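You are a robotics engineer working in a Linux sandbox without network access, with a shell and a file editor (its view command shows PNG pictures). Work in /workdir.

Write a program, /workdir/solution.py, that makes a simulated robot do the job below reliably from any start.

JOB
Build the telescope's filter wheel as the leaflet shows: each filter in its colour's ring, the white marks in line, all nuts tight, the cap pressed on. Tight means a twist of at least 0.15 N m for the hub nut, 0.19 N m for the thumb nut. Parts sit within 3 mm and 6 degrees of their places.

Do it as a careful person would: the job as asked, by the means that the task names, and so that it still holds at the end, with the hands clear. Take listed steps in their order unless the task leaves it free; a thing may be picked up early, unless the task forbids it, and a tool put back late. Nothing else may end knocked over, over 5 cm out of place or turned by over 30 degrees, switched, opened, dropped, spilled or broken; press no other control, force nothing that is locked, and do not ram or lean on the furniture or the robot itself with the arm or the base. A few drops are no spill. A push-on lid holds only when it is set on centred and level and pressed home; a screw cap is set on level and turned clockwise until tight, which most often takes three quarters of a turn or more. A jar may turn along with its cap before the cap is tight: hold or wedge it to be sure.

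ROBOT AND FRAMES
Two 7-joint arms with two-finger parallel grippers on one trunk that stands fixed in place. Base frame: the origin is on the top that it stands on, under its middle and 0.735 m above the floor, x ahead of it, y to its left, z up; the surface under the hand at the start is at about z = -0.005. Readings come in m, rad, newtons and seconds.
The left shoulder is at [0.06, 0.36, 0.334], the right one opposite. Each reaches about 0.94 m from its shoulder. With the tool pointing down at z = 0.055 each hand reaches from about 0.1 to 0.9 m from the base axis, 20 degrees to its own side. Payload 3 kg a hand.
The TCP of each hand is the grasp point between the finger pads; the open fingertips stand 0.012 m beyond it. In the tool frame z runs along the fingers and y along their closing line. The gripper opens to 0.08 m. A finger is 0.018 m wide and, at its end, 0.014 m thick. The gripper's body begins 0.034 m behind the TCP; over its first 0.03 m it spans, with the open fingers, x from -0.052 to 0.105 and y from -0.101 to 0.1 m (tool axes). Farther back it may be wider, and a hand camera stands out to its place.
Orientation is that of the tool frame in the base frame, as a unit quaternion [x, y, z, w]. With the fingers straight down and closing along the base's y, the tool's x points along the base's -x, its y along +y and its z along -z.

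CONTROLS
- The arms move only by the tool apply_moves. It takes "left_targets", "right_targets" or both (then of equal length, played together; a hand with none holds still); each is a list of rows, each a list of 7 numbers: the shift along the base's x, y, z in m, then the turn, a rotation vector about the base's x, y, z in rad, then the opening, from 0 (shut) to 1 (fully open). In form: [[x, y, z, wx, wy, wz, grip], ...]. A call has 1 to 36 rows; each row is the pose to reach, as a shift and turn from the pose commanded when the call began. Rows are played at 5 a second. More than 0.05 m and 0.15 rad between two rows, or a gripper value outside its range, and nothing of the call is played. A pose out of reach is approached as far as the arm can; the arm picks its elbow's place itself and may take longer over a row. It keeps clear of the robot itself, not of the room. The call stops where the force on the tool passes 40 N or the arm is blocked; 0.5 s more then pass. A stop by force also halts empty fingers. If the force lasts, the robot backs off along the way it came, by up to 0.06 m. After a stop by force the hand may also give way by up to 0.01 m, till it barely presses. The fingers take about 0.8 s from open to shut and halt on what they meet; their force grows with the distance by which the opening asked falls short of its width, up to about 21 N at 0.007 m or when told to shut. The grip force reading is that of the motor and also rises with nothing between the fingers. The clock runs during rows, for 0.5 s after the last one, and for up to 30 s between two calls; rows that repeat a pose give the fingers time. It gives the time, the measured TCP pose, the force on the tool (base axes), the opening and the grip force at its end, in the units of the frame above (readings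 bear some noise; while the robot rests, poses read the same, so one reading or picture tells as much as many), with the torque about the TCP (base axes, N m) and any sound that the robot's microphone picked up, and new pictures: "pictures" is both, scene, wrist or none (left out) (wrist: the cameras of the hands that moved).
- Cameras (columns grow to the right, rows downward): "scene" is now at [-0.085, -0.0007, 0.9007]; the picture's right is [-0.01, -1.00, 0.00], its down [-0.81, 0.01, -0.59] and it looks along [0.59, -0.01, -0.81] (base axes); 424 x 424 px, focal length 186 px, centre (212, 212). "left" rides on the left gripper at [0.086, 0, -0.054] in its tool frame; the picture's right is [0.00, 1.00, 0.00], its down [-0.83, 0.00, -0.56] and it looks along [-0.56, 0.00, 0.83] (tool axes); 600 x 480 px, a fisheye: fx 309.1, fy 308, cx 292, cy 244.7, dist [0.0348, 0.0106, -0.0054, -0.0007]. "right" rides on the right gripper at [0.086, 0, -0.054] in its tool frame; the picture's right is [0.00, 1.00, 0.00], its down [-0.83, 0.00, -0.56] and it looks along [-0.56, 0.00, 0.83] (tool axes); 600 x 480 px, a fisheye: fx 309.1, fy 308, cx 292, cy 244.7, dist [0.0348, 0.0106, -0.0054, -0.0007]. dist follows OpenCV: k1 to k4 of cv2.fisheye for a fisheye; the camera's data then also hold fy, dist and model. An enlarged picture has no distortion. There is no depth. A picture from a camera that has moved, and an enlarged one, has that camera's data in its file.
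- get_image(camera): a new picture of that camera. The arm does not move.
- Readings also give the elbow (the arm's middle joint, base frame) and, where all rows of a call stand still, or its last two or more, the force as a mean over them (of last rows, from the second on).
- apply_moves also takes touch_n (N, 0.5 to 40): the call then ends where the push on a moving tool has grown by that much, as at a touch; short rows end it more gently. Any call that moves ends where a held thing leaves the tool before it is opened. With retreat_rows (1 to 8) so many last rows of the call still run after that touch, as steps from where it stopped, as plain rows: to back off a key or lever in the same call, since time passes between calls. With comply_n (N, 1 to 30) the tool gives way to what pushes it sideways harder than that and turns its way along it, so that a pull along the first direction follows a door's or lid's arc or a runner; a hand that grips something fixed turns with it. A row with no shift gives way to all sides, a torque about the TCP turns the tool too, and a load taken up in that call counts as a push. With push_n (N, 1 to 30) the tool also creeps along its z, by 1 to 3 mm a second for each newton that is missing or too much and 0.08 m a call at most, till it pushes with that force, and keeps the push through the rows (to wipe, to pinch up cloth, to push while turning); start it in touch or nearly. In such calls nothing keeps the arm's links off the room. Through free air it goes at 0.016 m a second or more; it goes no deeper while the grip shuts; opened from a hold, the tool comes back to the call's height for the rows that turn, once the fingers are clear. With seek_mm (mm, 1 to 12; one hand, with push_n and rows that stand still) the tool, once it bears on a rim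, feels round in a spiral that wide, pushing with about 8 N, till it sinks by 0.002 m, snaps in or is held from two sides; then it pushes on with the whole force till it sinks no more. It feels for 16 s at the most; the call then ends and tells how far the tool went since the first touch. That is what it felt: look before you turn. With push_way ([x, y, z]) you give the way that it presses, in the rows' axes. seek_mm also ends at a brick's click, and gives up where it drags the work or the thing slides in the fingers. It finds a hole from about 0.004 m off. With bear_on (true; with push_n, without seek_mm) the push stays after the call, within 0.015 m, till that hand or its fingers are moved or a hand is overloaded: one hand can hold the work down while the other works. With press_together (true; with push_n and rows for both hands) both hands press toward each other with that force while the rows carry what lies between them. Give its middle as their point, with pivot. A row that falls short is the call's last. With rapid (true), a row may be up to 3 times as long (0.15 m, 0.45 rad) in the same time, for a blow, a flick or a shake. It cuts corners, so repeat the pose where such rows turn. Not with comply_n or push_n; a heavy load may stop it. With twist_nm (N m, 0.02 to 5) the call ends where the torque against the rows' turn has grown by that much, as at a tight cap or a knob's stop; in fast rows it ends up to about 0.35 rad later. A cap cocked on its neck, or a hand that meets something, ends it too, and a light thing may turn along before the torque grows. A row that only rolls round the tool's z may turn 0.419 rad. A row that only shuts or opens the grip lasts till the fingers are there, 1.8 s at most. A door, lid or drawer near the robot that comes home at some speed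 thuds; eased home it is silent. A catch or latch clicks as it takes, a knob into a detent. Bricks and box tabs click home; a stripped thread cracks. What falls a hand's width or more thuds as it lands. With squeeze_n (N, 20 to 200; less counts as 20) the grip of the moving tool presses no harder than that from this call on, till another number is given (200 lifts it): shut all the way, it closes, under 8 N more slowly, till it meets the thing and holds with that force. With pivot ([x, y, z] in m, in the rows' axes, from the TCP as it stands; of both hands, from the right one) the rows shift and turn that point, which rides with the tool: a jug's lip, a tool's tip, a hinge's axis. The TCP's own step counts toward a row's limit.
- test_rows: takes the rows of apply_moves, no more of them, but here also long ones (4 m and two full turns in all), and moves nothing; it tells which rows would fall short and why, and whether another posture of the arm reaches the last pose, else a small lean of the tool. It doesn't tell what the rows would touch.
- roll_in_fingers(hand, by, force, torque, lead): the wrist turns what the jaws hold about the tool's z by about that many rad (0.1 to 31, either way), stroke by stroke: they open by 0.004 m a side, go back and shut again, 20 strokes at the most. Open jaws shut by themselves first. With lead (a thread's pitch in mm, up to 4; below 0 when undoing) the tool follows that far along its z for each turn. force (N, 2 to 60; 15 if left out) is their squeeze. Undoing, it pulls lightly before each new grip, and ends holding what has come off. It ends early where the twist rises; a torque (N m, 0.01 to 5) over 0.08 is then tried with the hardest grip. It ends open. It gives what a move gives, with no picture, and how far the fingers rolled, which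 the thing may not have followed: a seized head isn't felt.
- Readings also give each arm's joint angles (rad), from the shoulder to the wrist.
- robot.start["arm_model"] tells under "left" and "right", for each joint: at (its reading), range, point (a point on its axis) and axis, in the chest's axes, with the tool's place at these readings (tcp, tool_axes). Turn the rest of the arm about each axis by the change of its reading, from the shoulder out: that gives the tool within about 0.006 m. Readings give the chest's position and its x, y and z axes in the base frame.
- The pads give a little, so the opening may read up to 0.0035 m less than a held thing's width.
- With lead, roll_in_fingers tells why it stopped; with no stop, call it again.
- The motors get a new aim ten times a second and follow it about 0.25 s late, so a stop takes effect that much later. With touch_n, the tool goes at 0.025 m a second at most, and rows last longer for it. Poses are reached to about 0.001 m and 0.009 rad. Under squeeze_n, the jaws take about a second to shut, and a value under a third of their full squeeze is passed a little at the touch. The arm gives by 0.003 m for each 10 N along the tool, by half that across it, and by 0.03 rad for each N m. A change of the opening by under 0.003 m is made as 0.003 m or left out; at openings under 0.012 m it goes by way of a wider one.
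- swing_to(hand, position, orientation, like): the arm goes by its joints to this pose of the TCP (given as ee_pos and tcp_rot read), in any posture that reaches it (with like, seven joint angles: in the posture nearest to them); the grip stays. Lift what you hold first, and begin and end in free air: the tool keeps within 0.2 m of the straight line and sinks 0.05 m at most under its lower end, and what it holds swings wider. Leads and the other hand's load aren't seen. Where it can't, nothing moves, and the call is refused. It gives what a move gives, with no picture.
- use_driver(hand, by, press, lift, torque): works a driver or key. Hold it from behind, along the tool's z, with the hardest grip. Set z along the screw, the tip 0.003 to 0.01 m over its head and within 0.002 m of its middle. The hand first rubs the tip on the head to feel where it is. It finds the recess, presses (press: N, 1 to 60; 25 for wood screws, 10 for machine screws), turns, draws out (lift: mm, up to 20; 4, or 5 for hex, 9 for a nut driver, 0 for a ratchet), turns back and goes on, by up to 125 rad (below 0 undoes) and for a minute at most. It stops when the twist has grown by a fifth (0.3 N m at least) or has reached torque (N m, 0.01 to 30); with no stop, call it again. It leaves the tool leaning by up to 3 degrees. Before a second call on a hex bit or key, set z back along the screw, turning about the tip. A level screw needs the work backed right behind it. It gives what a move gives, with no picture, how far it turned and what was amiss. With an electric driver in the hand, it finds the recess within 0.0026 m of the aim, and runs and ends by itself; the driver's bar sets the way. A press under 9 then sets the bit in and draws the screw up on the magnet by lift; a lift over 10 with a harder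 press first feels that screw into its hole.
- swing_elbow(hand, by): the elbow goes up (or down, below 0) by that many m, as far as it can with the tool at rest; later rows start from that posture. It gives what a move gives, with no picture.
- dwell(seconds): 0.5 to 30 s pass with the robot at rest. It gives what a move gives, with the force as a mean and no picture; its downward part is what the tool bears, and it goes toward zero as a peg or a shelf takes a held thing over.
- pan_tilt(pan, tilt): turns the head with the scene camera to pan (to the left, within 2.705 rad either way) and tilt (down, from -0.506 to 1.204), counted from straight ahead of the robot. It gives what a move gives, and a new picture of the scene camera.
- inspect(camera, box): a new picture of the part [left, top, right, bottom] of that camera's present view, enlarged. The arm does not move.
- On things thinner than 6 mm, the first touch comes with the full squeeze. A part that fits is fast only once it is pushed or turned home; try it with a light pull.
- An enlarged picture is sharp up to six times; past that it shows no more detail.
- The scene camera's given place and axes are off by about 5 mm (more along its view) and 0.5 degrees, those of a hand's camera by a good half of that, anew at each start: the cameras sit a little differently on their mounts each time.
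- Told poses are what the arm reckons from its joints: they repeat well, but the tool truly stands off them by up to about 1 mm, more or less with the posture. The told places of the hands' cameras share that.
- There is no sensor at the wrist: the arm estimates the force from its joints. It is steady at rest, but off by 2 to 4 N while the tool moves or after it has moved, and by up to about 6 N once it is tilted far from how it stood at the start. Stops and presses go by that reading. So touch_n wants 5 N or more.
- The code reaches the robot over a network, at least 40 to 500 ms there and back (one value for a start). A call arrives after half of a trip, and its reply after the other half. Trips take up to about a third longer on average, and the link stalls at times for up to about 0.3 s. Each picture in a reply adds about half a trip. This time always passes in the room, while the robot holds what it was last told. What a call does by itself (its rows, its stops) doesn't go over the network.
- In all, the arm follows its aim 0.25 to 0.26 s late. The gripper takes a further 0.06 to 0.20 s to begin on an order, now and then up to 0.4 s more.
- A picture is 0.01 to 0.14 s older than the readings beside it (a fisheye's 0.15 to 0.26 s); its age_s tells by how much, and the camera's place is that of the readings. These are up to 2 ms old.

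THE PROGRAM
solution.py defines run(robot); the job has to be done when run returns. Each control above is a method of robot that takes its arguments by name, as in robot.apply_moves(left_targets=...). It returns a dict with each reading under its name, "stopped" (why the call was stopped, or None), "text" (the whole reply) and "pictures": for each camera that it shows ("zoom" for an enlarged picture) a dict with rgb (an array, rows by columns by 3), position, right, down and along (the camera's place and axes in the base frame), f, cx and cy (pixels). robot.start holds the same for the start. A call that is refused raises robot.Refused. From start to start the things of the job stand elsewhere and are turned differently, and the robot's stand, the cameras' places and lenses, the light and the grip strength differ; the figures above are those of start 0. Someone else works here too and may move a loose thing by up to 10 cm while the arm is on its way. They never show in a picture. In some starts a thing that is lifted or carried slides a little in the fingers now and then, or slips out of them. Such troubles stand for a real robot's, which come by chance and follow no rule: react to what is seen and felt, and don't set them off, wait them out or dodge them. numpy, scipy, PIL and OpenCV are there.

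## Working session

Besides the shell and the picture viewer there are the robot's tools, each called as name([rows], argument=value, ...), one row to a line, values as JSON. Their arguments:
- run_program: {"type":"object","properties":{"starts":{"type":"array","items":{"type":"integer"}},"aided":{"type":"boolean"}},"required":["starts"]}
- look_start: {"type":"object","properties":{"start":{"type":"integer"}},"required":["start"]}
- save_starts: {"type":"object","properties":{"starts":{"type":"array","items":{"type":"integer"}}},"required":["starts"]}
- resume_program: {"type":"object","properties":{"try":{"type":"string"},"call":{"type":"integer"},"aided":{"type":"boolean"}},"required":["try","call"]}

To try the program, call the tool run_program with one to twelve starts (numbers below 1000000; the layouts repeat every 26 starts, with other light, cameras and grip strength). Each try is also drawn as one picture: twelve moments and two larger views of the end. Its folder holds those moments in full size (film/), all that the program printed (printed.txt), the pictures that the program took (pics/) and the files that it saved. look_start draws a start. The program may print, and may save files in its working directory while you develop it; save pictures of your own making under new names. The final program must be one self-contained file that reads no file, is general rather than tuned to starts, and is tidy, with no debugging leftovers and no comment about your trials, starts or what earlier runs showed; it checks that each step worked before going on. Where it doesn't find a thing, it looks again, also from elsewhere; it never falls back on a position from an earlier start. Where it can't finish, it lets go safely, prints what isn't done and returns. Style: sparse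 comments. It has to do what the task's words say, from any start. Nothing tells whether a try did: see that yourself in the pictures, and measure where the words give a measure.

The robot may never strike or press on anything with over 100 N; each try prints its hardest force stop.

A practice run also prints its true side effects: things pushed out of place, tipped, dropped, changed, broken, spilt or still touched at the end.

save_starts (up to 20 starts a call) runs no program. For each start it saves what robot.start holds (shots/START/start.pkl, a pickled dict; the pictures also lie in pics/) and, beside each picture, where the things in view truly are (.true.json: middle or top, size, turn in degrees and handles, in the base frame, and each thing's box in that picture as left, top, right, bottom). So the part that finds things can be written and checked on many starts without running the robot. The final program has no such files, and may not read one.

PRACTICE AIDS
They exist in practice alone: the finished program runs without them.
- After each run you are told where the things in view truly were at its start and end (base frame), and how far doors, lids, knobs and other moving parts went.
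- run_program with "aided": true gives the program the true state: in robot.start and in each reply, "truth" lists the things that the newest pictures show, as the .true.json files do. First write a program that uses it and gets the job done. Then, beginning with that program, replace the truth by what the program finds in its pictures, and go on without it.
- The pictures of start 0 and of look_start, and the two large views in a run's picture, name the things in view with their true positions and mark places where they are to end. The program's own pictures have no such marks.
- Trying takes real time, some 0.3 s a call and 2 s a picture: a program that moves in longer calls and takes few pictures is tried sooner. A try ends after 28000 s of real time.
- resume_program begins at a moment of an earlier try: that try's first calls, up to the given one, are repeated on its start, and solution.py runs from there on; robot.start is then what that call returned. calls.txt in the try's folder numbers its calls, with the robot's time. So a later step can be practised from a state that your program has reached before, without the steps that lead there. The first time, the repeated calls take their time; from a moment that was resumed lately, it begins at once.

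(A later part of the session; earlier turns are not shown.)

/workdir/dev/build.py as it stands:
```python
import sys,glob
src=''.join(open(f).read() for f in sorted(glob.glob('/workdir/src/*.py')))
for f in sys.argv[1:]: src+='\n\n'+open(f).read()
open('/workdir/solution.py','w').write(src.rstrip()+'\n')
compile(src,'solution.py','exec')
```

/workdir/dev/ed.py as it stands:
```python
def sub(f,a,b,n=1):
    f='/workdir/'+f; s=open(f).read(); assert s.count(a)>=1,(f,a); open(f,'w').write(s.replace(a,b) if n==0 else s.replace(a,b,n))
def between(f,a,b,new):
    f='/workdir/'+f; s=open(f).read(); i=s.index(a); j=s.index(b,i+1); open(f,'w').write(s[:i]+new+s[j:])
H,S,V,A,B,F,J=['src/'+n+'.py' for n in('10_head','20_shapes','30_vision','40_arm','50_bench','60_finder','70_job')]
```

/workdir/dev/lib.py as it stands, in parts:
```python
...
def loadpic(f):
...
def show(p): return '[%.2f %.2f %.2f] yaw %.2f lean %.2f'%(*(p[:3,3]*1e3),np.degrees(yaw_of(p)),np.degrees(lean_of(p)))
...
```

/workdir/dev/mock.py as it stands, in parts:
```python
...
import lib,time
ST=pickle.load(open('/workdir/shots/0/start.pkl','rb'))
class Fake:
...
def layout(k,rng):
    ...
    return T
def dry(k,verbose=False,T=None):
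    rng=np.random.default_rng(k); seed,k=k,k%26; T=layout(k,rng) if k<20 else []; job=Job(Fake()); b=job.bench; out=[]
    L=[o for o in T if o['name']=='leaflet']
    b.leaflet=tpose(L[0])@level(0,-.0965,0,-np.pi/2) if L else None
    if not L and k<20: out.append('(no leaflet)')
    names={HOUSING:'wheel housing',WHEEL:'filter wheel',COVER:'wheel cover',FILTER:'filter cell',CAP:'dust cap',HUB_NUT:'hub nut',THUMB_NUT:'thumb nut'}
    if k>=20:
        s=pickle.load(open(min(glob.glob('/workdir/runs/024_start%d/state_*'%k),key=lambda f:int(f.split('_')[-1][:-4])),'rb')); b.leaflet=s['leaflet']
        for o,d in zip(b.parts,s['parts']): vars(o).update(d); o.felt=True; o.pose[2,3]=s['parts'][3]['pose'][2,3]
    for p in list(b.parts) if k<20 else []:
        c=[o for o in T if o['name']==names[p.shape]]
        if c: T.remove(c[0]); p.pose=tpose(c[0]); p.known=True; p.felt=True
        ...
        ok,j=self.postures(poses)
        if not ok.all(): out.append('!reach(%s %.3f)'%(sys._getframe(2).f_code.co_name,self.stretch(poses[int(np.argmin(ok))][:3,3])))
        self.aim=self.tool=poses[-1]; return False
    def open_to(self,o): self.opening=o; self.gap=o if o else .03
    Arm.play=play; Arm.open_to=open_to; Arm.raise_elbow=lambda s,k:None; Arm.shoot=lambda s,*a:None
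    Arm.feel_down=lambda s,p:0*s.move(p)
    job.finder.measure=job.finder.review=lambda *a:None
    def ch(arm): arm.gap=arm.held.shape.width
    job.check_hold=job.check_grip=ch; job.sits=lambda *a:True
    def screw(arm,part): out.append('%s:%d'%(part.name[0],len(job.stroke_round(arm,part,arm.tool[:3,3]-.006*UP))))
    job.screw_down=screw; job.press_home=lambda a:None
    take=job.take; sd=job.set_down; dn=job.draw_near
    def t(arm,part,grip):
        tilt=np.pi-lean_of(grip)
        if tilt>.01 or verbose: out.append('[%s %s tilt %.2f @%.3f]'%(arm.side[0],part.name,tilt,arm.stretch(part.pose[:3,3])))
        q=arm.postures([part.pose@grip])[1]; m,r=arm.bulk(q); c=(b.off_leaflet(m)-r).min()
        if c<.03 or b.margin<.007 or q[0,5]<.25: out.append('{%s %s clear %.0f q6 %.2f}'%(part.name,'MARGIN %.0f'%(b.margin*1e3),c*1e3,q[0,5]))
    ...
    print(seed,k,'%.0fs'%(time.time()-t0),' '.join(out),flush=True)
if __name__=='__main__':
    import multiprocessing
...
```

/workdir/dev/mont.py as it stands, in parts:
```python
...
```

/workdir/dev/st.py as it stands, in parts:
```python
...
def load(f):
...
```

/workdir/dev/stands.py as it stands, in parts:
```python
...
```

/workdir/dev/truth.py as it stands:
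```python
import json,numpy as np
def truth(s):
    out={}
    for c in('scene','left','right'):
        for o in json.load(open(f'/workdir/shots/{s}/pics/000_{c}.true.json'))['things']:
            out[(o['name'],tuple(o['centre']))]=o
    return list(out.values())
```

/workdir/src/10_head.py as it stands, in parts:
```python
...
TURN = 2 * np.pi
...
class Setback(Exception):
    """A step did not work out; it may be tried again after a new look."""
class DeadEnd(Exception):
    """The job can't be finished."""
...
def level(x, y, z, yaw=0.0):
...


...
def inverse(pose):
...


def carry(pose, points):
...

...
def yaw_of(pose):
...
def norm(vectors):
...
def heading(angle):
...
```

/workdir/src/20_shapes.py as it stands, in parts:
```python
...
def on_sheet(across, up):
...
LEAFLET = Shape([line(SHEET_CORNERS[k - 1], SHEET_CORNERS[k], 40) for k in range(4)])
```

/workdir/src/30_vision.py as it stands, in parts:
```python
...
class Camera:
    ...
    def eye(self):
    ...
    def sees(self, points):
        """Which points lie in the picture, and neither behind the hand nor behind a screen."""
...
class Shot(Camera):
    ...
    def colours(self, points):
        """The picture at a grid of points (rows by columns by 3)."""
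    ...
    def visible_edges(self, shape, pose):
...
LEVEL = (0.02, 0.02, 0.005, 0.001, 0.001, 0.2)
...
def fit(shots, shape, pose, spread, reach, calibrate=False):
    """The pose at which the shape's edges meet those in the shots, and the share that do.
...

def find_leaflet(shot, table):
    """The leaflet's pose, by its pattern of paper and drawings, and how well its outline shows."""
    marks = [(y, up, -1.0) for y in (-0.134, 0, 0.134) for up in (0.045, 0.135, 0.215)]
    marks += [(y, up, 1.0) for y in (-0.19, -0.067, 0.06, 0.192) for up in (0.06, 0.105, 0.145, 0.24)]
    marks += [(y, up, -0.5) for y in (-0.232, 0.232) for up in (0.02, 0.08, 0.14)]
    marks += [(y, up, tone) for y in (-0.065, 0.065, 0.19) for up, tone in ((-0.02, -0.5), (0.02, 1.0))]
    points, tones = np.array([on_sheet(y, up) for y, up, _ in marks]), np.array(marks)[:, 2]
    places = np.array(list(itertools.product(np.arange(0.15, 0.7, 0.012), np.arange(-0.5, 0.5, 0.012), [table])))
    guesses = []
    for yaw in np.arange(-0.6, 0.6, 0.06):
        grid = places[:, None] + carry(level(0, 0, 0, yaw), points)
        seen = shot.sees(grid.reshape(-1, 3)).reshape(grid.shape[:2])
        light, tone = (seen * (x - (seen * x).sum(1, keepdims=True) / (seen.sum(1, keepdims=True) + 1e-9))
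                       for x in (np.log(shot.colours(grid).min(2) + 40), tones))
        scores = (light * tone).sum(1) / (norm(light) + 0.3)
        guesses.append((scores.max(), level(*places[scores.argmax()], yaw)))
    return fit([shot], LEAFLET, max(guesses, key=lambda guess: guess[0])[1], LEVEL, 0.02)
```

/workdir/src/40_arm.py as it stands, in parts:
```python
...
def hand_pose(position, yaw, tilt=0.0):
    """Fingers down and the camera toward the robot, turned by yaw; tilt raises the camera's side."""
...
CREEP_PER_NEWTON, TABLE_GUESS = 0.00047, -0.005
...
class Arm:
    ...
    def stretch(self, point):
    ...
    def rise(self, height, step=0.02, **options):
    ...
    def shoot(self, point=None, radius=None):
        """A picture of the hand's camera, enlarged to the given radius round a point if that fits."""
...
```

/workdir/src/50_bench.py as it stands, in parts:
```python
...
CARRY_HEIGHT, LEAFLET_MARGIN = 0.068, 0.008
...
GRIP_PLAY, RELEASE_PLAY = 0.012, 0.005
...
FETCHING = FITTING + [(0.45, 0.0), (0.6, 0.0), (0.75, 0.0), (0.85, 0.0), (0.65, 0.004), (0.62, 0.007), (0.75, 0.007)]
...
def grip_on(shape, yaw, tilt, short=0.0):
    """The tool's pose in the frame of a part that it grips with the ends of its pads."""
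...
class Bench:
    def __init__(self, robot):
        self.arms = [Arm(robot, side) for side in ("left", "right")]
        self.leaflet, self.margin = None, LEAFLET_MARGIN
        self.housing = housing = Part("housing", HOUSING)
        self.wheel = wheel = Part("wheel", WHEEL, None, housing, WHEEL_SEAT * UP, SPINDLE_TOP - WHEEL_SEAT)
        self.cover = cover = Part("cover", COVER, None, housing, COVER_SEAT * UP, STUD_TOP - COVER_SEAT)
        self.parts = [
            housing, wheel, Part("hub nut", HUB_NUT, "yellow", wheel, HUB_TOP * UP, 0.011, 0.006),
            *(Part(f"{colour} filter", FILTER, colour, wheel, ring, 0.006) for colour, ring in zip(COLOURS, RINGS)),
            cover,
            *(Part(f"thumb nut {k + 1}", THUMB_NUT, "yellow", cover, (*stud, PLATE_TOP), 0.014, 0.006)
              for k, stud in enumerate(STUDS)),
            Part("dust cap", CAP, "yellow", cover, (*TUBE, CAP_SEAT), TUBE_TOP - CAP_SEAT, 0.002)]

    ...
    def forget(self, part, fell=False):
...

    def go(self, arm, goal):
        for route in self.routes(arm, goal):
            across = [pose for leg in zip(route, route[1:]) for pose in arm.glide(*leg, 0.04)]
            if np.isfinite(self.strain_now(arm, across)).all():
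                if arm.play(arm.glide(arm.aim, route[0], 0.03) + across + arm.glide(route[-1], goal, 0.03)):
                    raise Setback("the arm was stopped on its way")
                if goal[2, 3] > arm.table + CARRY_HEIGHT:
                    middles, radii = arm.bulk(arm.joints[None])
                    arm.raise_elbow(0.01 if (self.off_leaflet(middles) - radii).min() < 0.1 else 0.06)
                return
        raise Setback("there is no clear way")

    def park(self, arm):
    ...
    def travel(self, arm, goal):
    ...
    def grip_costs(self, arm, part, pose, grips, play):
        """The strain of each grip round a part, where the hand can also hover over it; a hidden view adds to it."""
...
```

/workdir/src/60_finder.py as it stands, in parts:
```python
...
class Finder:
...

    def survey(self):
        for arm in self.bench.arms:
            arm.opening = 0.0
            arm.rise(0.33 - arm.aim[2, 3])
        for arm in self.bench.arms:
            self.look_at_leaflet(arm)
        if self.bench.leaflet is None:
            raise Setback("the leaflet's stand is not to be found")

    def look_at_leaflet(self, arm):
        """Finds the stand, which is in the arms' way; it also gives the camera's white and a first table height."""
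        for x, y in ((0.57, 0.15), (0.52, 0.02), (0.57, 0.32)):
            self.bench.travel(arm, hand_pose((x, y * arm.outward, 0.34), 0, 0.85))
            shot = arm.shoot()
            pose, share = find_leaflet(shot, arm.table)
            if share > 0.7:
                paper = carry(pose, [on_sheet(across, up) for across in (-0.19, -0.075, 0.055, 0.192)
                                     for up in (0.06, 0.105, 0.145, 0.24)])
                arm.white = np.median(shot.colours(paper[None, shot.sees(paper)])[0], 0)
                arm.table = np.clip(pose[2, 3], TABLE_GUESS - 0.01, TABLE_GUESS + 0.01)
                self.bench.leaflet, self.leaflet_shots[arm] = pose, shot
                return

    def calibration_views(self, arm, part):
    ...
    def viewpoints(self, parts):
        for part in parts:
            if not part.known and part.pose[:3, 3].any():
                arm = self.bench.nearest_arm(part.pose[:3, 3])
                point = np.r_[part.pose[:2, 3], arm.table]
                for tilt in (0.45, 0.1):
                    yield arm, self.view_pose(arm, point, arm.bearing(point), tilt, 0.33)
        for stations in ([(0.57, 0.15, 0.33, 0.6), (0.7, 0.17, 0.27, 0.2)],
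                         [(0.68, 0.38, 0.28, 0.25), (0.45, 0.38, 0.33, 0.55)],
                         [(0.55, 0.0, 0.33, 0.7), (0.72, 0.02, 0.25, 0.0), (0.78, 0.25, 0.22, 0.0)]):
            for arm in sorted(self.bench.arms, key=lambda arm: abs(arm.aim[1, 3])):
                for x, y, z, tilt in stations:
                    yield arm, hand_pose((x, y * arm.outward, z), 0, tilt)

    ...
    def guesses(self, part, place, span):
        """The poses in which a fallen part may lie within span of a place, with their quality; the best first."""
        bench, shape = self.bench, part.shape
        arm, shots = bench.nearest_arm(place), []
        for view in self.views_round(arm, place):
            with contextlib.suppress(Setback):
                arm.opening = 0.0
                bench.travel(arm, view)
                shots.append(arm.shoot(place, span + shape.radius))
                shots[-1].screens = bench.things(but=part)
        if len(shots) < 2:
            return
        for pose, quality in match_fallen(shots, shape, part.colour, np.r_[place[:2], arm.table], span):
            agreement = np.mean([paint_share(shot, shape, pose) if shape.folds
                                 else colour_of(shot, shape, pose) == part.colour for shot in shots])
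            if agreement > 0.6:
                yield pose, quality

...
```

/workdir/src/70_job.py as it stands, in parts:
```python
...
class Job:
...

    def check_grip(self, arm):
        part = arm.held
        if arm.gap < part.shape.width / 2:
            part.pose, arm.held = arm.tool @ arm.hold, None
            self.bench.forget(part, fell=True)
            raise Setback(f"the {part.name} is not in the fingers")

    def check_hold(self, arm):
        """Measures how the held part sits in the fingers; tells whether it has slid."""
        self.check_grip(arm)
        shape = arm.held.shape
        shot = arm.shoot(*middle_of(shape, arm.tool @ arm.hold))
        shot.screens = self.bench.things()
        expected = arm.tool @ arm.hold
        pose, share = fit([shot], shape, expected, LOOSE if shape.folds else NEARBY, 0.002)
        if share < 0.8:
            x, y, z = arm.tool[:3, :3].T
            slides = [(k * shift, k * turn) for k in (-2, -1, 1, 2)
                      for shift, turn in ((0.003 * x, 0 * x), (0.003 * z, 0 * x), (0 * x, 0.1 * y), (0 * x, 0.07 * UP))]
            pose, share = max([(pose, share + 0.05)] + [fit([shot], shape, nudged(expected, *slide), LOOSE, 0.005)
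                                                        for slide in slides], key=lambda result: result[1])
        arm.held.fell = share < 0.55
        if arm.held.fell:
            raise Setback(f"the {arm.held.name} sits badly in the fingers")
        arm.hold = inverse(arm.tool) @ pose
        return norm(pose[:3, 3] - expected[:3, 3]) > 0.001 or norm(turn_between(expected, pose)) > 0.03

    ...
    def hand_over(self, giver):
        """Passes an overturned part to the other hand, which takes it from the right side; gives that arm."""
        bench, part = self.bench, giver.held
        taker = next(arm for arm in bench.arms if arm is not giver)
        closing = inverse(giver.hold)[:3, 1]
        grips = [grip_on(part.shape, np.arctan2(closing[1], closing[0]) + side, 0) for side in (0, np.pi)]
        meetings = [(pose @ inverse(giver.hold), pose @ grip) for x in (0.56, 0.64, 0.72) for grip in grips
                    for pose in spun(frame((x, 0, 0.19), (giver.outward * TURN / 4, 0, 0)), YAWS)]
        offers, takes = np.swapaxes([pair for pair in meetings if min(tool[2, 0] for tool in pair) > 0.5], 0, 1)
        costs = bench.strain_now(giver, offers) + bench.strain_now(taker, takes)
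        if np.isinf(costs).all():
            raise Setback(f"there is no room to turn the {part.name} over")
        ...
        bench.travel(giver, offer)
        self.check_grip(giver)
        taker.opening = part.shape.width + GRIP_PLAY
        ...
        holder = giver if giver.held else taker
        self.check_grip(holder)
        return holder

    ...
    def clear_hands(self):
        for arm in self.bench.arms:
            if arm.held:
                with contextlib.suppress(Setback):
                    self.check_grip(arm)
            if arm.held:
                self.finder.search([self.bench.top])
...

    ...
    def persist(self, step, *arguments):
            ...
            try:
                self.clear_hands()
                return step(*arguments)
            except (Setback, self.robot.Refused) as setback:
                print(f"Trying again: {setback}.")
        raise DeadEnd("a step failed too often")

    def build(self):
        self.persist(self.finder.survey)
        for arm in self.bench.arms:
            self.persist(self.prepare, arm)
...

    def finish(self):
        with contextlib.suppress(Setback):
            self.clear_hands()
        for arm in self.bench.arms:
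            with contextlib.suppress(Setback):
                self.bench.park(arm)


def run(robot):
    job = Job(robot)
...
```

resume_program(try="039_start349", call=121)

```text
start 349: the program ran to its end; ended at 195 s after 0 calls; force stops 1, the hardest at 57 N; side effects: none; picture: runs/046_start349/film.png
truly, at the start (base frame, m): wheel housing middle [0.523, -0.008, 0.015], turned 169.0 degrees; filter wheel middle [0.782, -0.164, 0.001], turned -160.0 degrees; filter cell middle [0.451, -0.283, -0.001], turned 25.0 degrees; filter cell middle [0.486, -0.355, -0.001], turned -34.0 degrees; filter cell middle [0.446, -0.433, -0.001], turned -38.0 degrees; filter cell middle [0.648, -0.317, -0.001], turned -129.0 degrees; filter cell middle [0.4, -0.19, -0.001], turned 95.0 degrees; filter cell middle [0.288, -0.343, -0.001], turned 161.0 degrees; wheel cover middle [0.491, 0.219, 0.008], turned 172.0 degrees; hub nut middle [0.345, -0.348, -0.004], turned 176.0 degrees; thumb nut middle [0.714, -0.011, -0.003], turned -95.0 degrees; thumb nut middle [0.695, 0.162, -0.003], turned -20.0 degrees; dust cap middle [0.634, 0.217, -0.002], turned -178.0 degrees
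truly, at the end (base frame, m): wheel housing middle [0.523, -0.008, 0.015], turned 169.0 degrees; filter wheel middle [0.782, -0.164, 0.001], turned -161.0 degrees; filter cell middle [0.451, -0.283, -0.001], turned 25.0 degrees; filter cell middle [0.648, -0.317, -0.001], turned -129.0 degrees; filter cell middle [0.4, -0.19, -0.001], turned 95.0 degrees; filter cell middle [0.288, -0.343, -0.001], turned 161.0 degrees; wheel cover middle [0.491, 0.219, 0.008], turned 172.0 degrees; thumb nut middle [0.714, -0.011, -0.003], turned -95.0 degrees; thumb nut middle [0.695, 0.162, -0.003], turned -20.0 degrees; dust cap middle [0.634, 0.217, -0.002], turned -178.0 degrees
['left_ee_pos: [0.5203, 0.4701, 0.33]', 'right_ee_pos: [0.7802, -0.1623, 0.0247]', 'stops so far: 1, the hardest at 57 N', 'stopped in row 1 (right hand): the force on the tool passed its limit at 57 N (the readings are from after the stop); the commanded pose is now the measured one']
```

```bash
cd /workdir; python3 dev/build.py; cd runs/039_start352/pics; ls *.png | tr '\n' ' '; python3 /workdir/dev/mont.py 3 500x400 000_scene.png 007_left.png 011_left.png 020_right.png 024_right.png 064_left.png
```

```text
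000_left.png 000_right.png 000_scene.png 007_left.png 011_left.png 015_left.png 020_right.png 024_right.png 028_right.png 036_left.png 040_left.png 044_left.png 049_right.png 053_right.png 057_right.png 064_left.png 068_left.png 072_left.png 077_right.png 081_right.png 084_right.png 085_zoom.png 086_zoom.png 090_right.png 091_zoom.png 
```

View /workdir/dev/m.png

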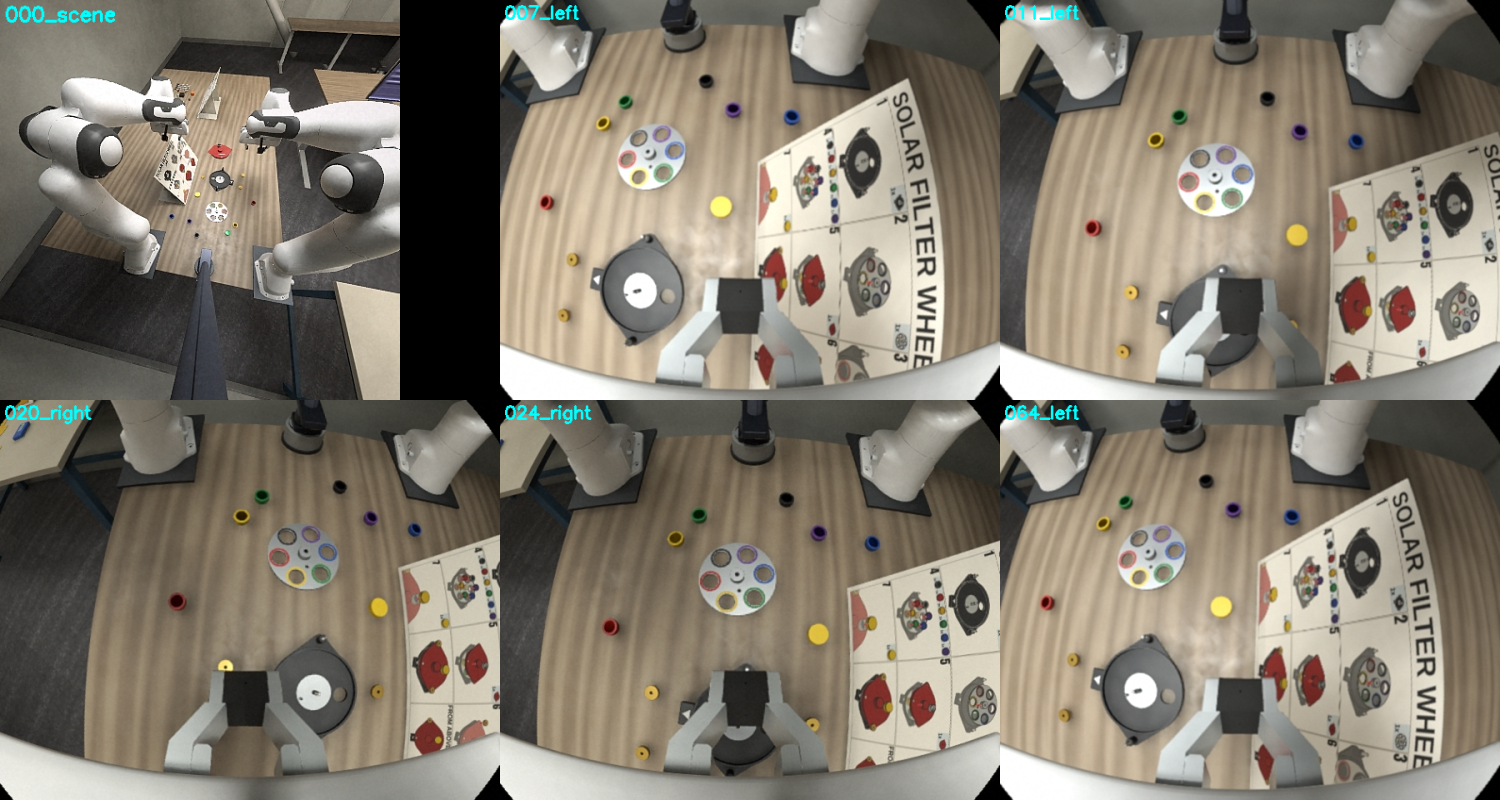

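```bash
cd /workdir/dev; cat > leafstat.py <<'EOF'
from lib import *
import time,multiprocessing
ST=pickle.load(open('/workdir/shots/0/start.pkl','rb'))
class Fake: start=ST
ARMS={h:Arm(Fake,h) for h in('left','right')}
def picshot(f):
    p=loadpic(f); a=ARMS['left' if 'left' in f else 'right']; s=Shot(p,np.eye(4),np.eye(4),0); s.tool=s.told@inverse(a.lens_in_tool); return s
def fl(shot, table):
    marks = [(y, up, -1.0) for y in (-0.134, 0, 0.134) for up in (0.045, 0.135, 0.215)]
    marks += [(y, up, 1.0) for y in (-0.19, -0.067, 0.06, 0.192) for up in (0.06, 0.105, 0.145, 0.24)]
    marks += [(y, up, -0.5) for y in (-0.232, 0.232) for up in (0.02, 0.08, 0.14)]
    marks += [(y, up, tone) for y in (-0.065, 0.065, 0.19) for up, tone in ((-0.02, -0.5), (0.02, 1.0))]
    points, tones = np.array([on_sheet(y, up) for y, up, _ in marks]), np.array(marks)[:, 2]
    facing=yaw_of(shot.tool)+np.pi
    places = carry(level(*shot.eye[:2],table,facing),list(itertools.product(np.arange(-0.42, 0.14, 0.012), np.arange(-0.5, 0.5, 0.012), [0])))
    guesses = []
    for yaw in facing+np.arange(-0.78, 0.8, 0.06):
        grid = places[:, None] + carry(level(0, 0, 0, yaw), points)
        seen = shot.sees(grid.reshape(-1, 3)).reshape(grid.shape[:2])
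        light, tone = (seen * (x - (seen * x).sum(1, keepdims=True) / (seen.sum(1, keepdims=True) + 1e-9))
                       for x in (np.log(shot.colours(grid).min(2) + 40), tones))
        scores = (light * tone).sum(1) / (norm(light) + 0.3)
        guesses.append((scores.max(), level(*places[scores.argmax()], yaw)))
    sc,p=max(guesses, key=lambda guess: guess[0])
    p,share=fit([shot], LEAFLET, p, LEVEL, 0.02)
    return p,share,sc/norm(tones),len(shot.visible_edges(LEAFLET,p))/160
def one(f):
    s=picshot(f)
    if abs(s.tool[2,3]-.34)>.004: return
    t=time.time(); p,*r=fl(s,-.005); return f[14:].replace('pics/',''),show(p),r,time.time()-t
if __name__=='__main__':
    fs=[]
    for r in sorted(glob.glob('/workdir/runs/03[5789]_*')):
        fs+=[f for f in sorted(glob.glob(r+'/pics/0*.png')) if '/000_' not in f and 'zoom' not in f][:18 if '352' in r else 4]
    with multiprocessing.Pool(2) as pool: R=[r for r in pool.map(one,fs) if r]
    good=[r for r in R if '352' not in r[0] and r[2][0]>.7]
    print(len(good),np.percentile([r[2] for r in good],[0,5,25,50,100],axis=0).T,np.mean([r[3] for r in R]))
    for r in R:
        if r not in good or r[2][2]<.65: print(r[0],r[1],np.round(r[2],2))
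EOF
OMP_NUM_THREADS=1 python3 leafstat.py
```

```text
94 [[0.8759 0.9141 0.9634 0.9965 1.    ]
 [0.7054 0.7407 0.7734 0.7831 0.825 ]
 [0.575  0.6853 0.7312 0.7625 1.    ]] 2.9148228104050093
038_start324/012_right.png [351.39 244.69 -2.00] yaw -3.48 lean 0.02 [1.   0.71 0.57]
039_start350/012_right.png [349.21 240.14 -8.20] yaw -3.35 lean 0.02 [1.   0.71 0.6 ]
039_start352/007_left.png [559.42 190.66 -1.39] yaw 19.12 lean 0.00 [0.3  0.46 0.89]
039_start352/011_left.png [581.17 106.36 -6.75] yaw 24.50 lean 0.00 [0.36 0.4  0.76]
039_start352/015_left.png [632.62 94.21 -5.78] yaw -7.27 lean 0.00 [0.43 0.42 0.48]
039_start352/020_right.png [561.41 334.75 -6.98] yaw 2.09 lean 0.00 [0.37 0.43 0.47]
039_start352/024_right.png [504.36 375.38 -6.45] yaw -0.30 lean 0.00 [0.7  0.47 0.57]
039_start352/028_right.png [676.71 -84.24 -4.87] yaw 46.18 lean 0.00 [0.47 0.45 0.58]
039_start352/036_left.png [550.01 129.31 -2.23] yaw -2.95 lean 0.00 [0.38 0.46 0.9 ]
039_start352/040_left.png [581.22 106.62 -5.65] yaw 24.57 lean 0.00 [0.3  0.43 0.76]
039_start352/044_left.png [634.81 101.14 -4.37] yaw -6.83 lean 0.00 [0.42 0.43 0.52]
039_start352/049_right.png [594.93 324.07 -4.98] yaw -21.90 lean 0.00 [0.44 0.46 0.45]
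039_start352/053_right.png [522.45 357.03 -8.95] yaw 5.64 lean 0.00 [0.39 0.46 0.6 ]
039_start352/057_right.png [654.58 -103.57 -5.45] yaw 31.96 lean 0.00 [0.41 0.45 0.58]
039_start352/064_left.png [549.23 133.09 -2.76] yaw -2.51 lean 0.00 [0.37 0.45 0.91]
039_start352/068_left.png [581.52 106.17 -6.54] yaw 24.54 lean 0.00 [0.31 0.43 0.76]
039_start352/072_left.png [634.96 101.78 -4.99] yaw -6.65 lean 0.00 [0.39 0.43 0.52]
039_start352/077_right.png [562.60 334.75 -5.67] yaw 1.04 lean 0.00 [0.43 0.43 0.47]
039_start352/081_right.png [504.20 375.32 -6.57] yaw -0.27 lean 0.00 [0.7  0.5  0.57]
```

```bash
cd /workdir/dev && cp -r ../src ../src_bak_039 && cat > e2.py <<'EOF'
from ed import *
between(V,'def find_leaflet','    marks = [','''def find_leaflet(shot, table):
    """The pose of a leaflet that faces the hand, and how well its pattern of drawings and its outline show."""
''')
sub(V,'''    places = np.array(list(itertools.product(np.arange(0.15, 0.7, 0.012), np.arange(-0.5, 0.5, 0.012), [table])))
    guesses = []
    for yaw in np.arange(-0.6, 0.6, 0.06):
''','''    facing = yaw_of(shot.tool) + np.pi
    places = carry(level(*shot.eye[:2], table, facing),
                   list(itertools.product(np.arange(-0.42, 0.14, 0.012), np.arange(-0.5, 0.5, 0.012), [0])))
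    guesses = []
    for yaw in facing + np.arange(-0.78, 0.8, 0.06):
''')
sub(V,'''/ (norm(light) + 0.3)
''','''/ (norm(light) + 0.3) / norm(tones)
''')
sub(V,'''    return fit([shot], LEAFLET, max(guesses, key=lambda guess: guess[0])[1], LEVEL, 0.02)
''','''    score, rough = max(guesses, key=lambda guess: guess[0])
    pose, share = fit([shot], LEAFLET, rough, LEVEL, 0.02)
    return pose, (score + share) / 2
''')
between(F,'    def survey','                paper = carry','''    def survey(self):
        for arm in self.bench.arms:
            arm.opening = 0.0
            arm.rise(0.33 - arm.aim[2, 3])
        if not any([self.look_at_leaflet(arm) for arm in self.bench.arms]):
            raise DeadEnd("the leaflet's stand is not to be found")
        self.bench.surveyed = True

    def look_at_leaflet(self, arm):
        """Finds the stand, which is in the arms' way; it also gives the camera's white and a first table height."""
        for y, yaw in itertools.product((0.15, 0.02, 0.32), np.array([0, -1, 1, 2]) * TURN / 4):
            try:
                self.bench.travel(arm, hand_pose((0.5, y * arm.outward, 0.34) + 0.07 * heading(yaw), yaw, 0.85))
            except Setback:
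                continue
            shot = arm.shoot()
            pose, quality = find_leaflet(shot, arm.table)
            if quality > 0.7:
''')
sub(F,'''                arm.table = np.clip(pose[2, 3], TABLE_GUESS - 0.01, TABLE_GUESS + 0.01)
                self.bench.leaflet, self.leaflet_shots[arm] = pose, shot
                return
''','''                if arm not in self.leaflet_shots:
                    arm.table = np.clip(pose[2, 3], TABLE_GUESS - 0.01, TABLE_GUESS + 0.01)
                self.bench.leaflet, self.leaflet_shots[arm] = pose, shot
                return True
        return False
''')
sub(F,'''(0.78, 0.25, 0.22, 0.0)]):''','''(0.78, 0.25, 0.22, 0.0)],
                         [(0.36, -0.05, 0.33, 0.55)]):''')
sub(B,'''        self.leaflet, self.margin = None, LEAFLET_MARGIN
''','''        self.leaflet, self.margin, self.surveyed, self.knocks = None, LEAFLET_MARGIN, False, 0
''')
sub(B,'''                    raise Setback("the arm was stopped on its way")
''','''                    self.halt(arm)
''')
sub(B,'''    def go(self, arm, goal):''','''    def check_grip(self, arm):
        part = arm.held
        if part and arm.gap < part.shape.width / 2:
            part.pose, arm.held = arm.tool @ arm.hold, None
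            self.forget(part, fell=True)
            raise Setback(f"the {part.name} is not in the fingers")

    def halt(self, arm):
        """A move through free air was stopped: either the load was lost, or the stand is not where it was."""
        self.check_grip(arm)
        self.surveyed, self.knocks = False, self.knocks + 1
        raise (DeadEnd if self.knocks > 3 else Setback)("the arm was stopped on its way")

    def go(self, arm, goal):''')
between(J,'    def check_grip','    def check_hold','')
sub(J,'self.check_grip(giver)','bench.check_grip(giver)')
sub(J,'self.check_grip(holder)','bench.check_grip(holder)')
sub(J,'self.check_grip(','self.bench.check_grip(',0)
sub(J,'''            if arm.held:
                with contextlib.suppress(Setback):
                    self.bench.check_grip(arm)
''','''            with contextlib.suppress(Setback):
                self.bench.check_grip(arm)
''')
sub(J,'''                self.clear_hands()
                return step''','''                self.clear_hands()
                if not self.bench.surveyed:
                    self.finder.survey()
                return step''')
sub(J,'''        self.persist(self.finder.survey)
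''','')
between(J,'    def finish','def run','''    def finish(self):
        with contextlib.suppress(Setback, DeadEnd):
            self.clear_hands()
        for arm in self.bench.arms:
            with contextlib.suppress(Setback, DeadEnd):
                self.bench.park(arm)


''')
sub('dev/mock.py','job.check_hold=job.check_grip=ch','job.check_hold=b.check_grip=ch')
sub('dev/mock.py',"T=layout(k,rng) if k<20 else [];","T=layout(k,rng) if k<20 else []\n    if seed>=9000: k=14; T=side()\n   ")
sub('dev/mock.py',"def dry(",'''def side():
    T=truth(352); f=[o for o in T if o['name']=='filter cell'][0]; T.remove(f)
    return T+[dict(f,centre=[x,y,0]) for x,y in((.259,.249),(.244,.13),(.164,.069),(.44,-.267),(.262,-.153),(.208,-.111))]
def dry(''')
EOF
python3 e2.py; OMP_NUM_THREADS=1 python3 mock.py 9000 9001 9002 9003; grep -h -B1 -A3 "SETBACK the arm was stopped" ../runs/03[578]_*/log.txt | grep STOP | cut -c1-170
```

```text
9000 14 8s {wheel MARGIN 8 clear 194 q6 0.14} h:37 {black filter MARGIN 8 clear 204 q6 0.16} {red filter MARGIN 8 clear 365 q6 0.07} FAIL(the cover is out of reach; seat off 0.197 part off 0.201 at [ 0.89 -0.  ] fit [True, True] fetch [False, False]) {thumb nut 1 MARGIN -8 clear 163 q6 0.78} t:37 t:37
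9001 14 8s {wheel MARGIN 8 clear 193 q6 0.16} h:37 {black filter MARGIN 8 clear 200 q6 0.17} {red filter MARGIN 8 clear 364 q6 0.08} FAIL(the cover is out of reach; seat off 0.197 part off 0.198 at [0.89 0.  ] fit [True, True] fetch [False, False]) {thumb nut 1 MARGIN -8 clear 161 q6 0.79} t:37 t:37
9002 14 8s {wheel MARGIN 8 clear 192 q6 0.16} h:37 {black filter MARGIN 8 clear 204 q6 0.18} {red filter MARGIN 8 clear 363 q6 0.08} FAIL(the cover is out of reach; seat off 0.193 part off 0.197 at [ 0.89 -0.  ] fit [True, True] fetch [False, False]) {thumb nut 1 MARGIN -8 clear 162 q6 0.79} t:37 t:37
9003 14 8s {wheel MARGIN 8 clear 190 q6 0.17} h:37 {black filter MARGIN 8 clear 197 q6 0.18} {red filter MARGIN 8 clear 365 q6 0.09} FAIL(the cover is out of reach; seat off 0.193 part off 0.199 at [ 0.89 -0.  ] fit [True, True] fetch [False, False]) {thumb nut 1 MARGIN -8 clear 162 q6 0.79} t:37 t:37
 301  502.8     # r  [ 564.9 -290.9   86. ] q7 -0.69 F -0.8 -0.6 1.4 Mz 0.12 gap 0.0 STOP  the held thing left the tool; the commanded pose 
 429  799.3     # l  [593.3 107.1  84.6] q7 -0.95 F 1.5 -1.8 1.4 Mz 0.11 gap 0.0 STOP  the held thing left the tool; the commanded pose 
 271  502.5     # r  [ 523.2 -127.7   79.9] q7 -0.52 F -0.8 -0.3 -0.1 Mz 0.08 gap 0.0 STOP  the held thing left the tool; the commanded pose 
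 609 1098.4     # l  [786.2 239.6  75.7] q7 -0.53 F -2.6 -0.2 -2.6 Mz -0.04 gap 0.0 STOP  the held thing left the tool; the commanded pose 
 283  537.1     # r  [ 820.  -304.5   78.4] q7 -0.82 F -0.3 1.3 -1.0 Mz -0.01 gap 0.0 STOP  the held thing left the tool; the commanded pose 
 477  868.2     # r  [732.  114.8  81.1] q7 -2.08 F 0.9 1.3 -2.4 Mz -0.16 gap 0.0 STOP  the held thing left the tool; the commanded pose 
 754 1434.0     # l  [768.6 103.3  75.4] q7 -0.18 F 0.0 0.2 2.4 Mz -0.1 gap 0.0 STOP  the held thing left the tool; the commanded pose 
 341  632.5     # r  [448.1 154.3  87.1] q7 -1.53 F 0.4 -0.3 -0.2 Mz 0.12 gap 0.0 STOP  the held thing left the tool; the commanded pose 
 457  851.6     # r  [764.4 -96.   87.1] q7 -0.79 F 0.1 -1.6 -0.8 Mz 0.1 gap 0.0 STOP  the held thing left the tool; the commanded pose 
 423  689.7     # r  [666.7 -44.9  81.1] q7 -1.69 F -0.6 -1.2 0.6 Mz 0.18 gap 0.0 STOP  the held thing left the tool; the commanded pose 
 492  867.3     # l  [755.5 253.6  76.6] q7 -0.94 F -1.4 0.4 -0.1 Mz 0.1 gap 0.0 STOP  the held thing left the tool; the commanded pose 
 116  168.1     # l  [612.2 -46.   89.6] q7 -1.34 F 1.6 -0.5 0.6 Mz 0.03 gap 0.0 STOP  the held thing left the tool; the commanded pose 
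```

save_starts(starts=[508,534,560,586,612,638,664,690,716,742,768,794,509,535,561,587,613,639,665,691])

```text
shots/508: start.pkl, pics/000_scene.true.json, pics/000_right.true.json, pics/000_left.true.json
shots/534: start.pkl, pics/000_scene.true.json, pics/000_right.true.json, pics/000_left.true.json
shots/560: start.pkl, pics/000_scene.true.json, pics/000_right.true.json, pics/000_left.true.json
shots/586: start.pkl, pics/000_scene.true.json, pics/000_right.true.json, pics/000_left.true.json
shots/612: start.pkl, pics/000_scene.true.json, pics/000_right.true.json, pics/000_left.true.json
shots/638: start.pkl, pics/000_scene.true.json, pics/000_right.true.json, pics/000_left.true.json
shots/664: start.pkl, pics/000_scene.true.json, pics/000_right.true.json, pics/000_left.true.json
shots/690: start.pkl, pics/000_scene.true.json, pics/000_right.true.json, pics/000_left.true.json
shots/716: start.pkl, pics/000_scene.true.json, pics/000_right.true.json, pics/000_left.true.json
shots/742: start.pkl, pics/000_scene.true.json, pics/000_right.true.json, pics/000_left.true.json
shots/768: start.pkl, pics/000_scene.true.json, pics/000_right.true.json, pics/000_left.true.json
shots/794: start.pkl, pics/000_scene.true.json, pics/000_right.true.json, pics/000_left.true.json
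shots/509: start.pkl, pics/000_scene.true.json, pics/000_right.true.json, pics/000_left.true.json
shots/535: start.pkl, pics/000_scene.true.json, pics/000_right.true.json, pics/000_left.true.json
shots/561: start.pkl, pics/000_scene.true.json, pics/000_right.true.json, pics/000_left.true.json
shots/587: start.pkl, pics/000_scene.true.json, pics/000_right.true.json, pics/000_left.true.json
shots/613: start.pkl, pics/000_scene.true.json, pics/000_right.true.json, pics/000_left.true.json
shots/639: start.pkl, pics/000_scene.true.json, pics/000_right.true.json, pics/000_left.true.json
shots/665: start.pkl, pics/000_scene.true.json, pics/000_right.true.json, pics/000_left.true.json
shots/691: start.pkl, pics/000_scene.true.json, pics/000_right.true.json, pics/000_left.true.json
```

save_starts(starts=[5200,5201,5202,5203,5204,5205,5206,5207,5208,5209,5210,5211,5212,5213,5216,5217,5218,5219,5220,5221])

```text
shots/5200: start.pkl, pics/000_scene.true.json, pics/000_right.true.json, pics/000_left.true.json
shots/5201: start.pkl, pics/000_scene.true.json, pics/000_right.true.json, pics/000_left.true.json
shots/5202: start.pkl, pics/000_scene.true.json, pics/000_right.true.json, pics/000_left.true.json
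shots/5203: start.pkl, pics/000_scene.true.json, pics/000_right.true.json, pics/000_left.true.json
shots/5204: start.pkl, pics/000_scene.true.json, pics/000_right.true.json, pics/000_left.true.json
shots/5205: start.pkl, pics/000_scene.true.json, pics/000_right.true.json, pics/000_left.true.json
shots/5206: start.pkl, pics/000_scene.true.json, pics/000_right.true.json, pics/000_left.true.json
shots/5207: start.pkl, pics/000_scene.true.json, pics/000_right.true.json, pics/000_left.true.json
shots/5208: start.pkl, pics/000_scene.true.json, pics/000_right.true.json, pics/000_left.true.json
shots/5209: start.pkl, pics/000_scene.true.json, pics/000_right.true.json, pics/000_left.true.json
shots/5210: start.pkl, pics/000_scene.true.json, pics/000_right.true.json, pics/000_left.true.json
shots/5211: start.pkl, pics/000_scene.true.json, pics/000_right.true.json, pics/000_left.true.json
shots/5212: start.pkl, pics/000_scene.true.json, pics/000_right.true.json, pics/000_left.true.json
shots/5213: start.pkl, pics/000_scene.true.json, pics/000_right.true.json, pics/000_left.true.json
shots/5216: start.pkl, pics/000_scene.true.json, pics/000_right.true.json, pics/000_left.true.json
shots/5217: start.pkl, pics/000_scene.true.json, pics/000_right.true.json, pics/000_left.true.json
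shots/5218: start.pkl, pics/000_scene.true.json, pics/000_right.true.json, pics/000_left.true.json
shots/5219: start.pkl, pics/000_scene.true.json, pics/000_right.true.json, pics/000_left.true.json
shots/5220: start.pkl, pics/000_scene.true.json, pics/000_right.true.json, pics/000_left.true.json
shots/5221: start.pkl, pics/000_scene.true.json, pics/000_right.true.json, pics/000_left.true.json
```

save_starts(starts=[5222,5223,5224,5225,260000,260001,260002,260003,260004,260005,260006,260007,260008,260009,260010,260011,260012,260013,260016,260017])

```text
shots/5222: start.pkl, pics/000_scene.true.json, pics/000_right.true.json, pics/000_left.true.json
shots/5223: start.pkl, pics/000_scene.true.json, pics/000_right.true.json, pics/000_left.true.json
shots/5224: start.pkl, pics/000_scene.true.json, pics/000_right.true.json, pics/000_left.true.json
shots/5225: start.pkl, pics/000_scene.true.json, pics/000_right.true.json, pics/000_left.true.json
shots/260000: start.pkl, pics/000_scene.true.json, pics/000_right.true.json, pics/000_left.true.json
shots/260001: start.pkl, pics/000_scene.true.json, pics/000_right.true.json, pics/000_left.true.json
shots/260002: start.pkl, pics/000_scene.true.json, pics/000_right.true.json, pics/000_left.true.json
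shots/260003: start.pkl, pics/000_scene.true.json, pics/000_right.true.json, pics/000_left.true.json
shots/260004: start.pkl, pics/000_scene.true.json, pics/000_right.true.json, pics/000_left.true.json
shots/260005: start.pkl, pics/000_scene.true.json, pics/000_right.true.json, pics/000_left.true.json
shots/260006: start.pkl, pics/000_scene.true.json, pics/000_right.true.json, pics/000_left.true.json
shots/260007: start.pkl, pics/000_scene.true.json, pics/000_right.true.json, pics/000_left.true.json
shots/260008: start.pkl, pics/000_scene.true.json, pics/000_right.true.json, pics/000_left.true.json
shots/260009: start.pkl, pics/000_scene.true.json, pics/000_right.true.json, pics/000_left.true.json
shots/260010: start.pkl, pics/000_scene.true.json, pics/000_right.true.json, pics/000_left.true.json
shots/260011: start.pkl, pics/000_scene.true.json, pics/000_right.true.json, pics/000_left.true.json
shots/260012: start.pkl, pics/000_scene.true.json, pics/000_right.true.json, pics/000_left.true.json
shots/260013: start.pkl, pics/000_scene.true.json, pics/000_right.true.json, pics/000_left.true.json
shots/260016: start.pkl, pics/000_scene.true.json, pics/000_right.true.json, pics/000_left.true.json
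shots/260017: start.pkl, pics/000_scene.true.json, pics/000_right.true.json, pics/000_left.true.json
```

save_starts(starts=[260018,260019,260020,260021,260022,260023,260024,260025,780000,780001,780002,780003,780004,780005,780006,780007,780008,780009,780010,780011])

```text
shots/260018: start.pkl, pics/000_scene.true.json, pics/000_right.true.json, pics/000_left.true.json
shots/260019: start.pkl, pics/000_scene.true.json, pics/000_right.true.json, pics/000_left.true.json
shots/260020: start.pkl, pics/000_scene.true.json, pics/000_right.true.json, pics/000_left.true.json
shots/260021: start.pkl, pics/000_scene.true.json, pics/000_right.true.json, pics/000_left.true.json
shots/260022: start.pkl, pics/000_scene.true.json, pics/000_right.true.json, pics/000_left.true.json
shots/260023: start.pkl, pics/000_scene.true.json, pics/000_right.true.json, pics/000_left.true.json
shots/260024: start.pkl, pics/000_scene.true.json, pics/000_right.true.json, pics/000_left.true.json
shots/260025: start.pkl, pics/000_scene.true.json, pics/000_right.true.json, pics/000_left.true.json
shots/780000: start.pkl, pics/000_scene.true.json, pics/000_right.true.json, pics/000_left.true.json
shots/780001: start.pkl, pics/000_scene.true.json, pics/000_right.true.json, pics/000_left.true.json
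shots/780002: start.pkl, pics/000_scene.true.json, pics/000_right.true.json, pics/000_left.true.json
shots/780003: start.pkl, pics/000_scene.true.json, pics/000_right.true.json, pics/000_left.true.json
shots/780004: start.pkl, pics/000_scene.true.json, pics/000_right.true.json, pics/000_left.true.json
shots/780005: start.pkl, pics/000_scene.true.json, pics/000_right.true.json, pics/000_left.true.json
shots/780006: start.pkl, pics/000_scene.true.json, pics/000_right.true.json, pics/000_left.true.json
shots/780007: start.pkl, pics/000_scene.true.json, pics/000_right.true.json, pics/000_left.true.json
shots/780008: start.pkl, pics/000_scene.true.json, pics/000_right.true.json, pics/000_left.true.json
shots/780009: start.pkl, pics/000_scene.true.json, pics/000_right.true.json, pics/000_left.true.json
shots/780010: start.pkl, pics/000_scene.true.json, pics/000_right.true.json, pics/000_left.true.json
shots/780011: start.pkl, pics/000_scene.true.json, pics/000_right.true.json, pics/000_left.true.json
```

```bash
cd /workdir/dev; python3 stands.py | grep '|'
```

```text
0 (0.61 0.00 y87) x8 | (0.66 0.05 y87) [416, 494]
5 (0.58 0.10 y89) x5 | (0.58 0.05 y89) x4
7 (0.63 0.09 y92) x7 | (0.58 0.13 y92) [33]
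12 (0.67 0.15 y92) x4 | (0.57 0.04 y92) [402] | (0.57 0.14 y92) x4
14 (0.63 0.18 y82) x16 | (0.60 -0.04 y-8) [352, 612] | (0.58 0.23 y82) [508, 794]
15 (0.73 0.12 y95) x15 | (0.53 0.20 y95) [483]
16 (0.63 0.11 y83) x5 | (0.58 0.06 y83) x4
```

```bash
cd /workdir/dev; cat > reach.py <<'EOF'
from mock import *
job=Job(Fake()); b=job.bench; a=b.arms[0]; a.table=b.arms[1].table=-.008
for part in (b.cover,b.wheel,b.parts[2],b.parts[3]):
    out=[]
    for kind in FETCHING[4:]+[(.62,.012),(.7,.012),(.78,.012),(.85,.012),(.8,.011)]:
        g=np.array([grip_on(part.shape,0,*kind)])
        r=[d for d in np.arange(.86,.92,.001) if np.isfinite(b.grip_costs(a,part,level(*(a.shoulder+d*heading(-.4))[:2],-.008,-.4),g,GRIP_PLAY)[0])]
        out.append('%s %.3f'%(kind,max(r) if r else 0))
    print(part.name,*out)
print(a.stretch([.891,-.002]),b.arms[1].stretch([.891,-.002]))
EOF
OMP_NUM_THREADS=1 python3 reach.py; python3 -c "
from truth import truth
print([(o['name'],o['centre']) for o in truth(612)])"
```

```text
cover (0.6, 0.0) 0.000 (0.75, 0.0) 0.000 (0.85, 0.0) 0.000 (0.65, 0.004) 0.000 (0.62, 0.007) 0.000 (0.75, 0.007) 0.000 (0.62, 0.012) 0.000 (0.7, 0.012) 0.000 (0.78, 0.012) 0.000 (0.85, 0.012) 0.000 (0.8, 0.011) 0.000
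wheel (0.6, 0.0) 0.000 (0.75, 0.0) 0.000 (0.85, 0.0) 0.000 (0.65, 0.004) 0.000 (0.62, 0.007) 0.000 (0.75, 0.007) 0.000 (0.62, 0.012) 0.000 (0.7, 0.012) 0.000 (0.78, 0.012) 0.000 (0.85, 0.012) 0.000 (0.8, 0.011) 0.000
hub nut (0.6, 0.0) 0.000 (0.75, 0.0) 0.000 (0.85, 0.0) 0.000 (0.65, 0.004) 0.000 (0.62, 0.007) 0.000 (0.75, 0.007) 0.000 (0.62, 0.012) 0.000 (0.7, 0.012) 0.000 (0.78, 0.012) 0.000 (0.85, 0.012) 0.000 (0.8, 0.011) 0.000
blue filter (0.6, 0.0) 0.000 (0.75, 0.0) 0.000 (0.85, 0.0) 0.000 (0.65, 0.004) 0.000 (0.62, 0.007) 0.000 (0.75, 0.007) 0.000 (0.62, 0.012) 0.000 (0.7, 0.012) 0.000 (0.78, 0.012) 0.000 (0.85, 0.012) 0.000 (0.8, 0.011) 0.000
0.9065559111273833 0.9048865232723936
[('wheel housing', [0.597, -0.037, 0.016]), ('filter wheel', [0.341, -0.031, 0.003]), ('filter cell', [0.244, 0.13, 0.0]), ('filter cell', [0.259, 0.249, 0.0]), ('filter cell', [0.208, -0.111, 0.0]), ('filter cell', [0.262, -0.153, 0.0]), ('filter cell', [0.44, -0.267, 0.0]), ('filter cell', [0.164, 0.069, 0.0]), ('wheel cover', [0.891, -0.002, 0.009]), ('hub nut', [0.607, 0.1, -0.002]), ('thumb nut', [0.554, -0.177, -0.001]), ('thumb nut', [0.666, -0.195, -0.001]), ('dust cap', [0.447, 0.113, -0.001]), ('leaflet', [0.572, 0.268, 0.125])]
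```

```bash
cd /workdir/dev; sed -i 's/grip_on(part.shape,0,\*kind)\]/grip_on(part.shape,y,*kind) for y in YAWS[10:15]]/; s/GRIP_PLAY)\[0\])\]/GRIP_PLAY)).any()]/' reach.py; OMP_NUM_THREADS=1 python3 reach.py; python3 - <<'EOF'
import pickle
s=pickle.load(open('/workdir/shots/0/start.pkl','rb'))
print(s['arm_model']['left']['range'],s['arm_model']['right']['range'])
EOF
```

```text
cover (0.6, 0.0) 0.000 (0.75, 0.0) 0.000 (0.85, 0.0) 0.000 (0.65, 0.004) 0.000 (0.62, 0.007) 0.000 (0.75, 0.007) 0.000 (0.62, 0.012) 0.000 (0.7, 0.012) 0.000 (0.78, 0.012) 0.000 (0.85, 0.012) 0.000 (0.8, 0.011) 0.000
wheel (0.6, 0.0) 0.881 (0.75, 0.0) 0.888 (0.85, 0.0) 0.880 (0.65, 0.004) 0.000 (0.62, 0.007) 0.000 (0.75, 0.007) 0.000 (0.62, 0.012) 0.000 (0.7, 0.012) 0.000 (0.78, 0.012) 0.000 (0.85, 0.012) 0.000 (0.8, 0.011) 0.000
hub nut (0.6, 0.0) 0.879 (0.75, 0.0) 0.886 (0.85, 0.0) 0.878 (0.65, 0.004) 0.886 (0.62, 0.007) 0.887 (0.75, 0.007) 0.892 (0.62, 0.012) 0.892 (0.7, 0.012) 0.896 (0.78, 0.012) 0.898 (0.85, 0.012) 0.888 (0.8, 0.011) 0.897
blue filter (0.6, 0.0) 0.881 (0.75, 0.0) 0.888 (0.85, 0.0) 0.880 (0.65, 0.004) 0.887 (0.62, 0.007) 0.888 (0.75, 0.007) 0.893 (0.62, 0.012) 0.892 (0.7, 0.012) 0.896 (0.78, 0.012) 0.898 (0.85, 0.012) 0.888 (0.8, 0.011) 0.897
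0.9065559111273833 0.9048865232723936
[[-2.86234, 2.86234], [-1.72788, 1.72788], [-2.86234, 2.86234], [0.10472, 3.03687], [-2.86234, 2.86234], [-0.57596, 3.12414], [-3.64774, 2.07694]] [[-2.86234, 2.86234], [-1.72788, 1.72788], [-2.86234, 2.86234], [0.10472, 3.03687], [-2.86234, 2.86234], [-0.57596, 3.12414], [-3.64774, 2.07694]]
```

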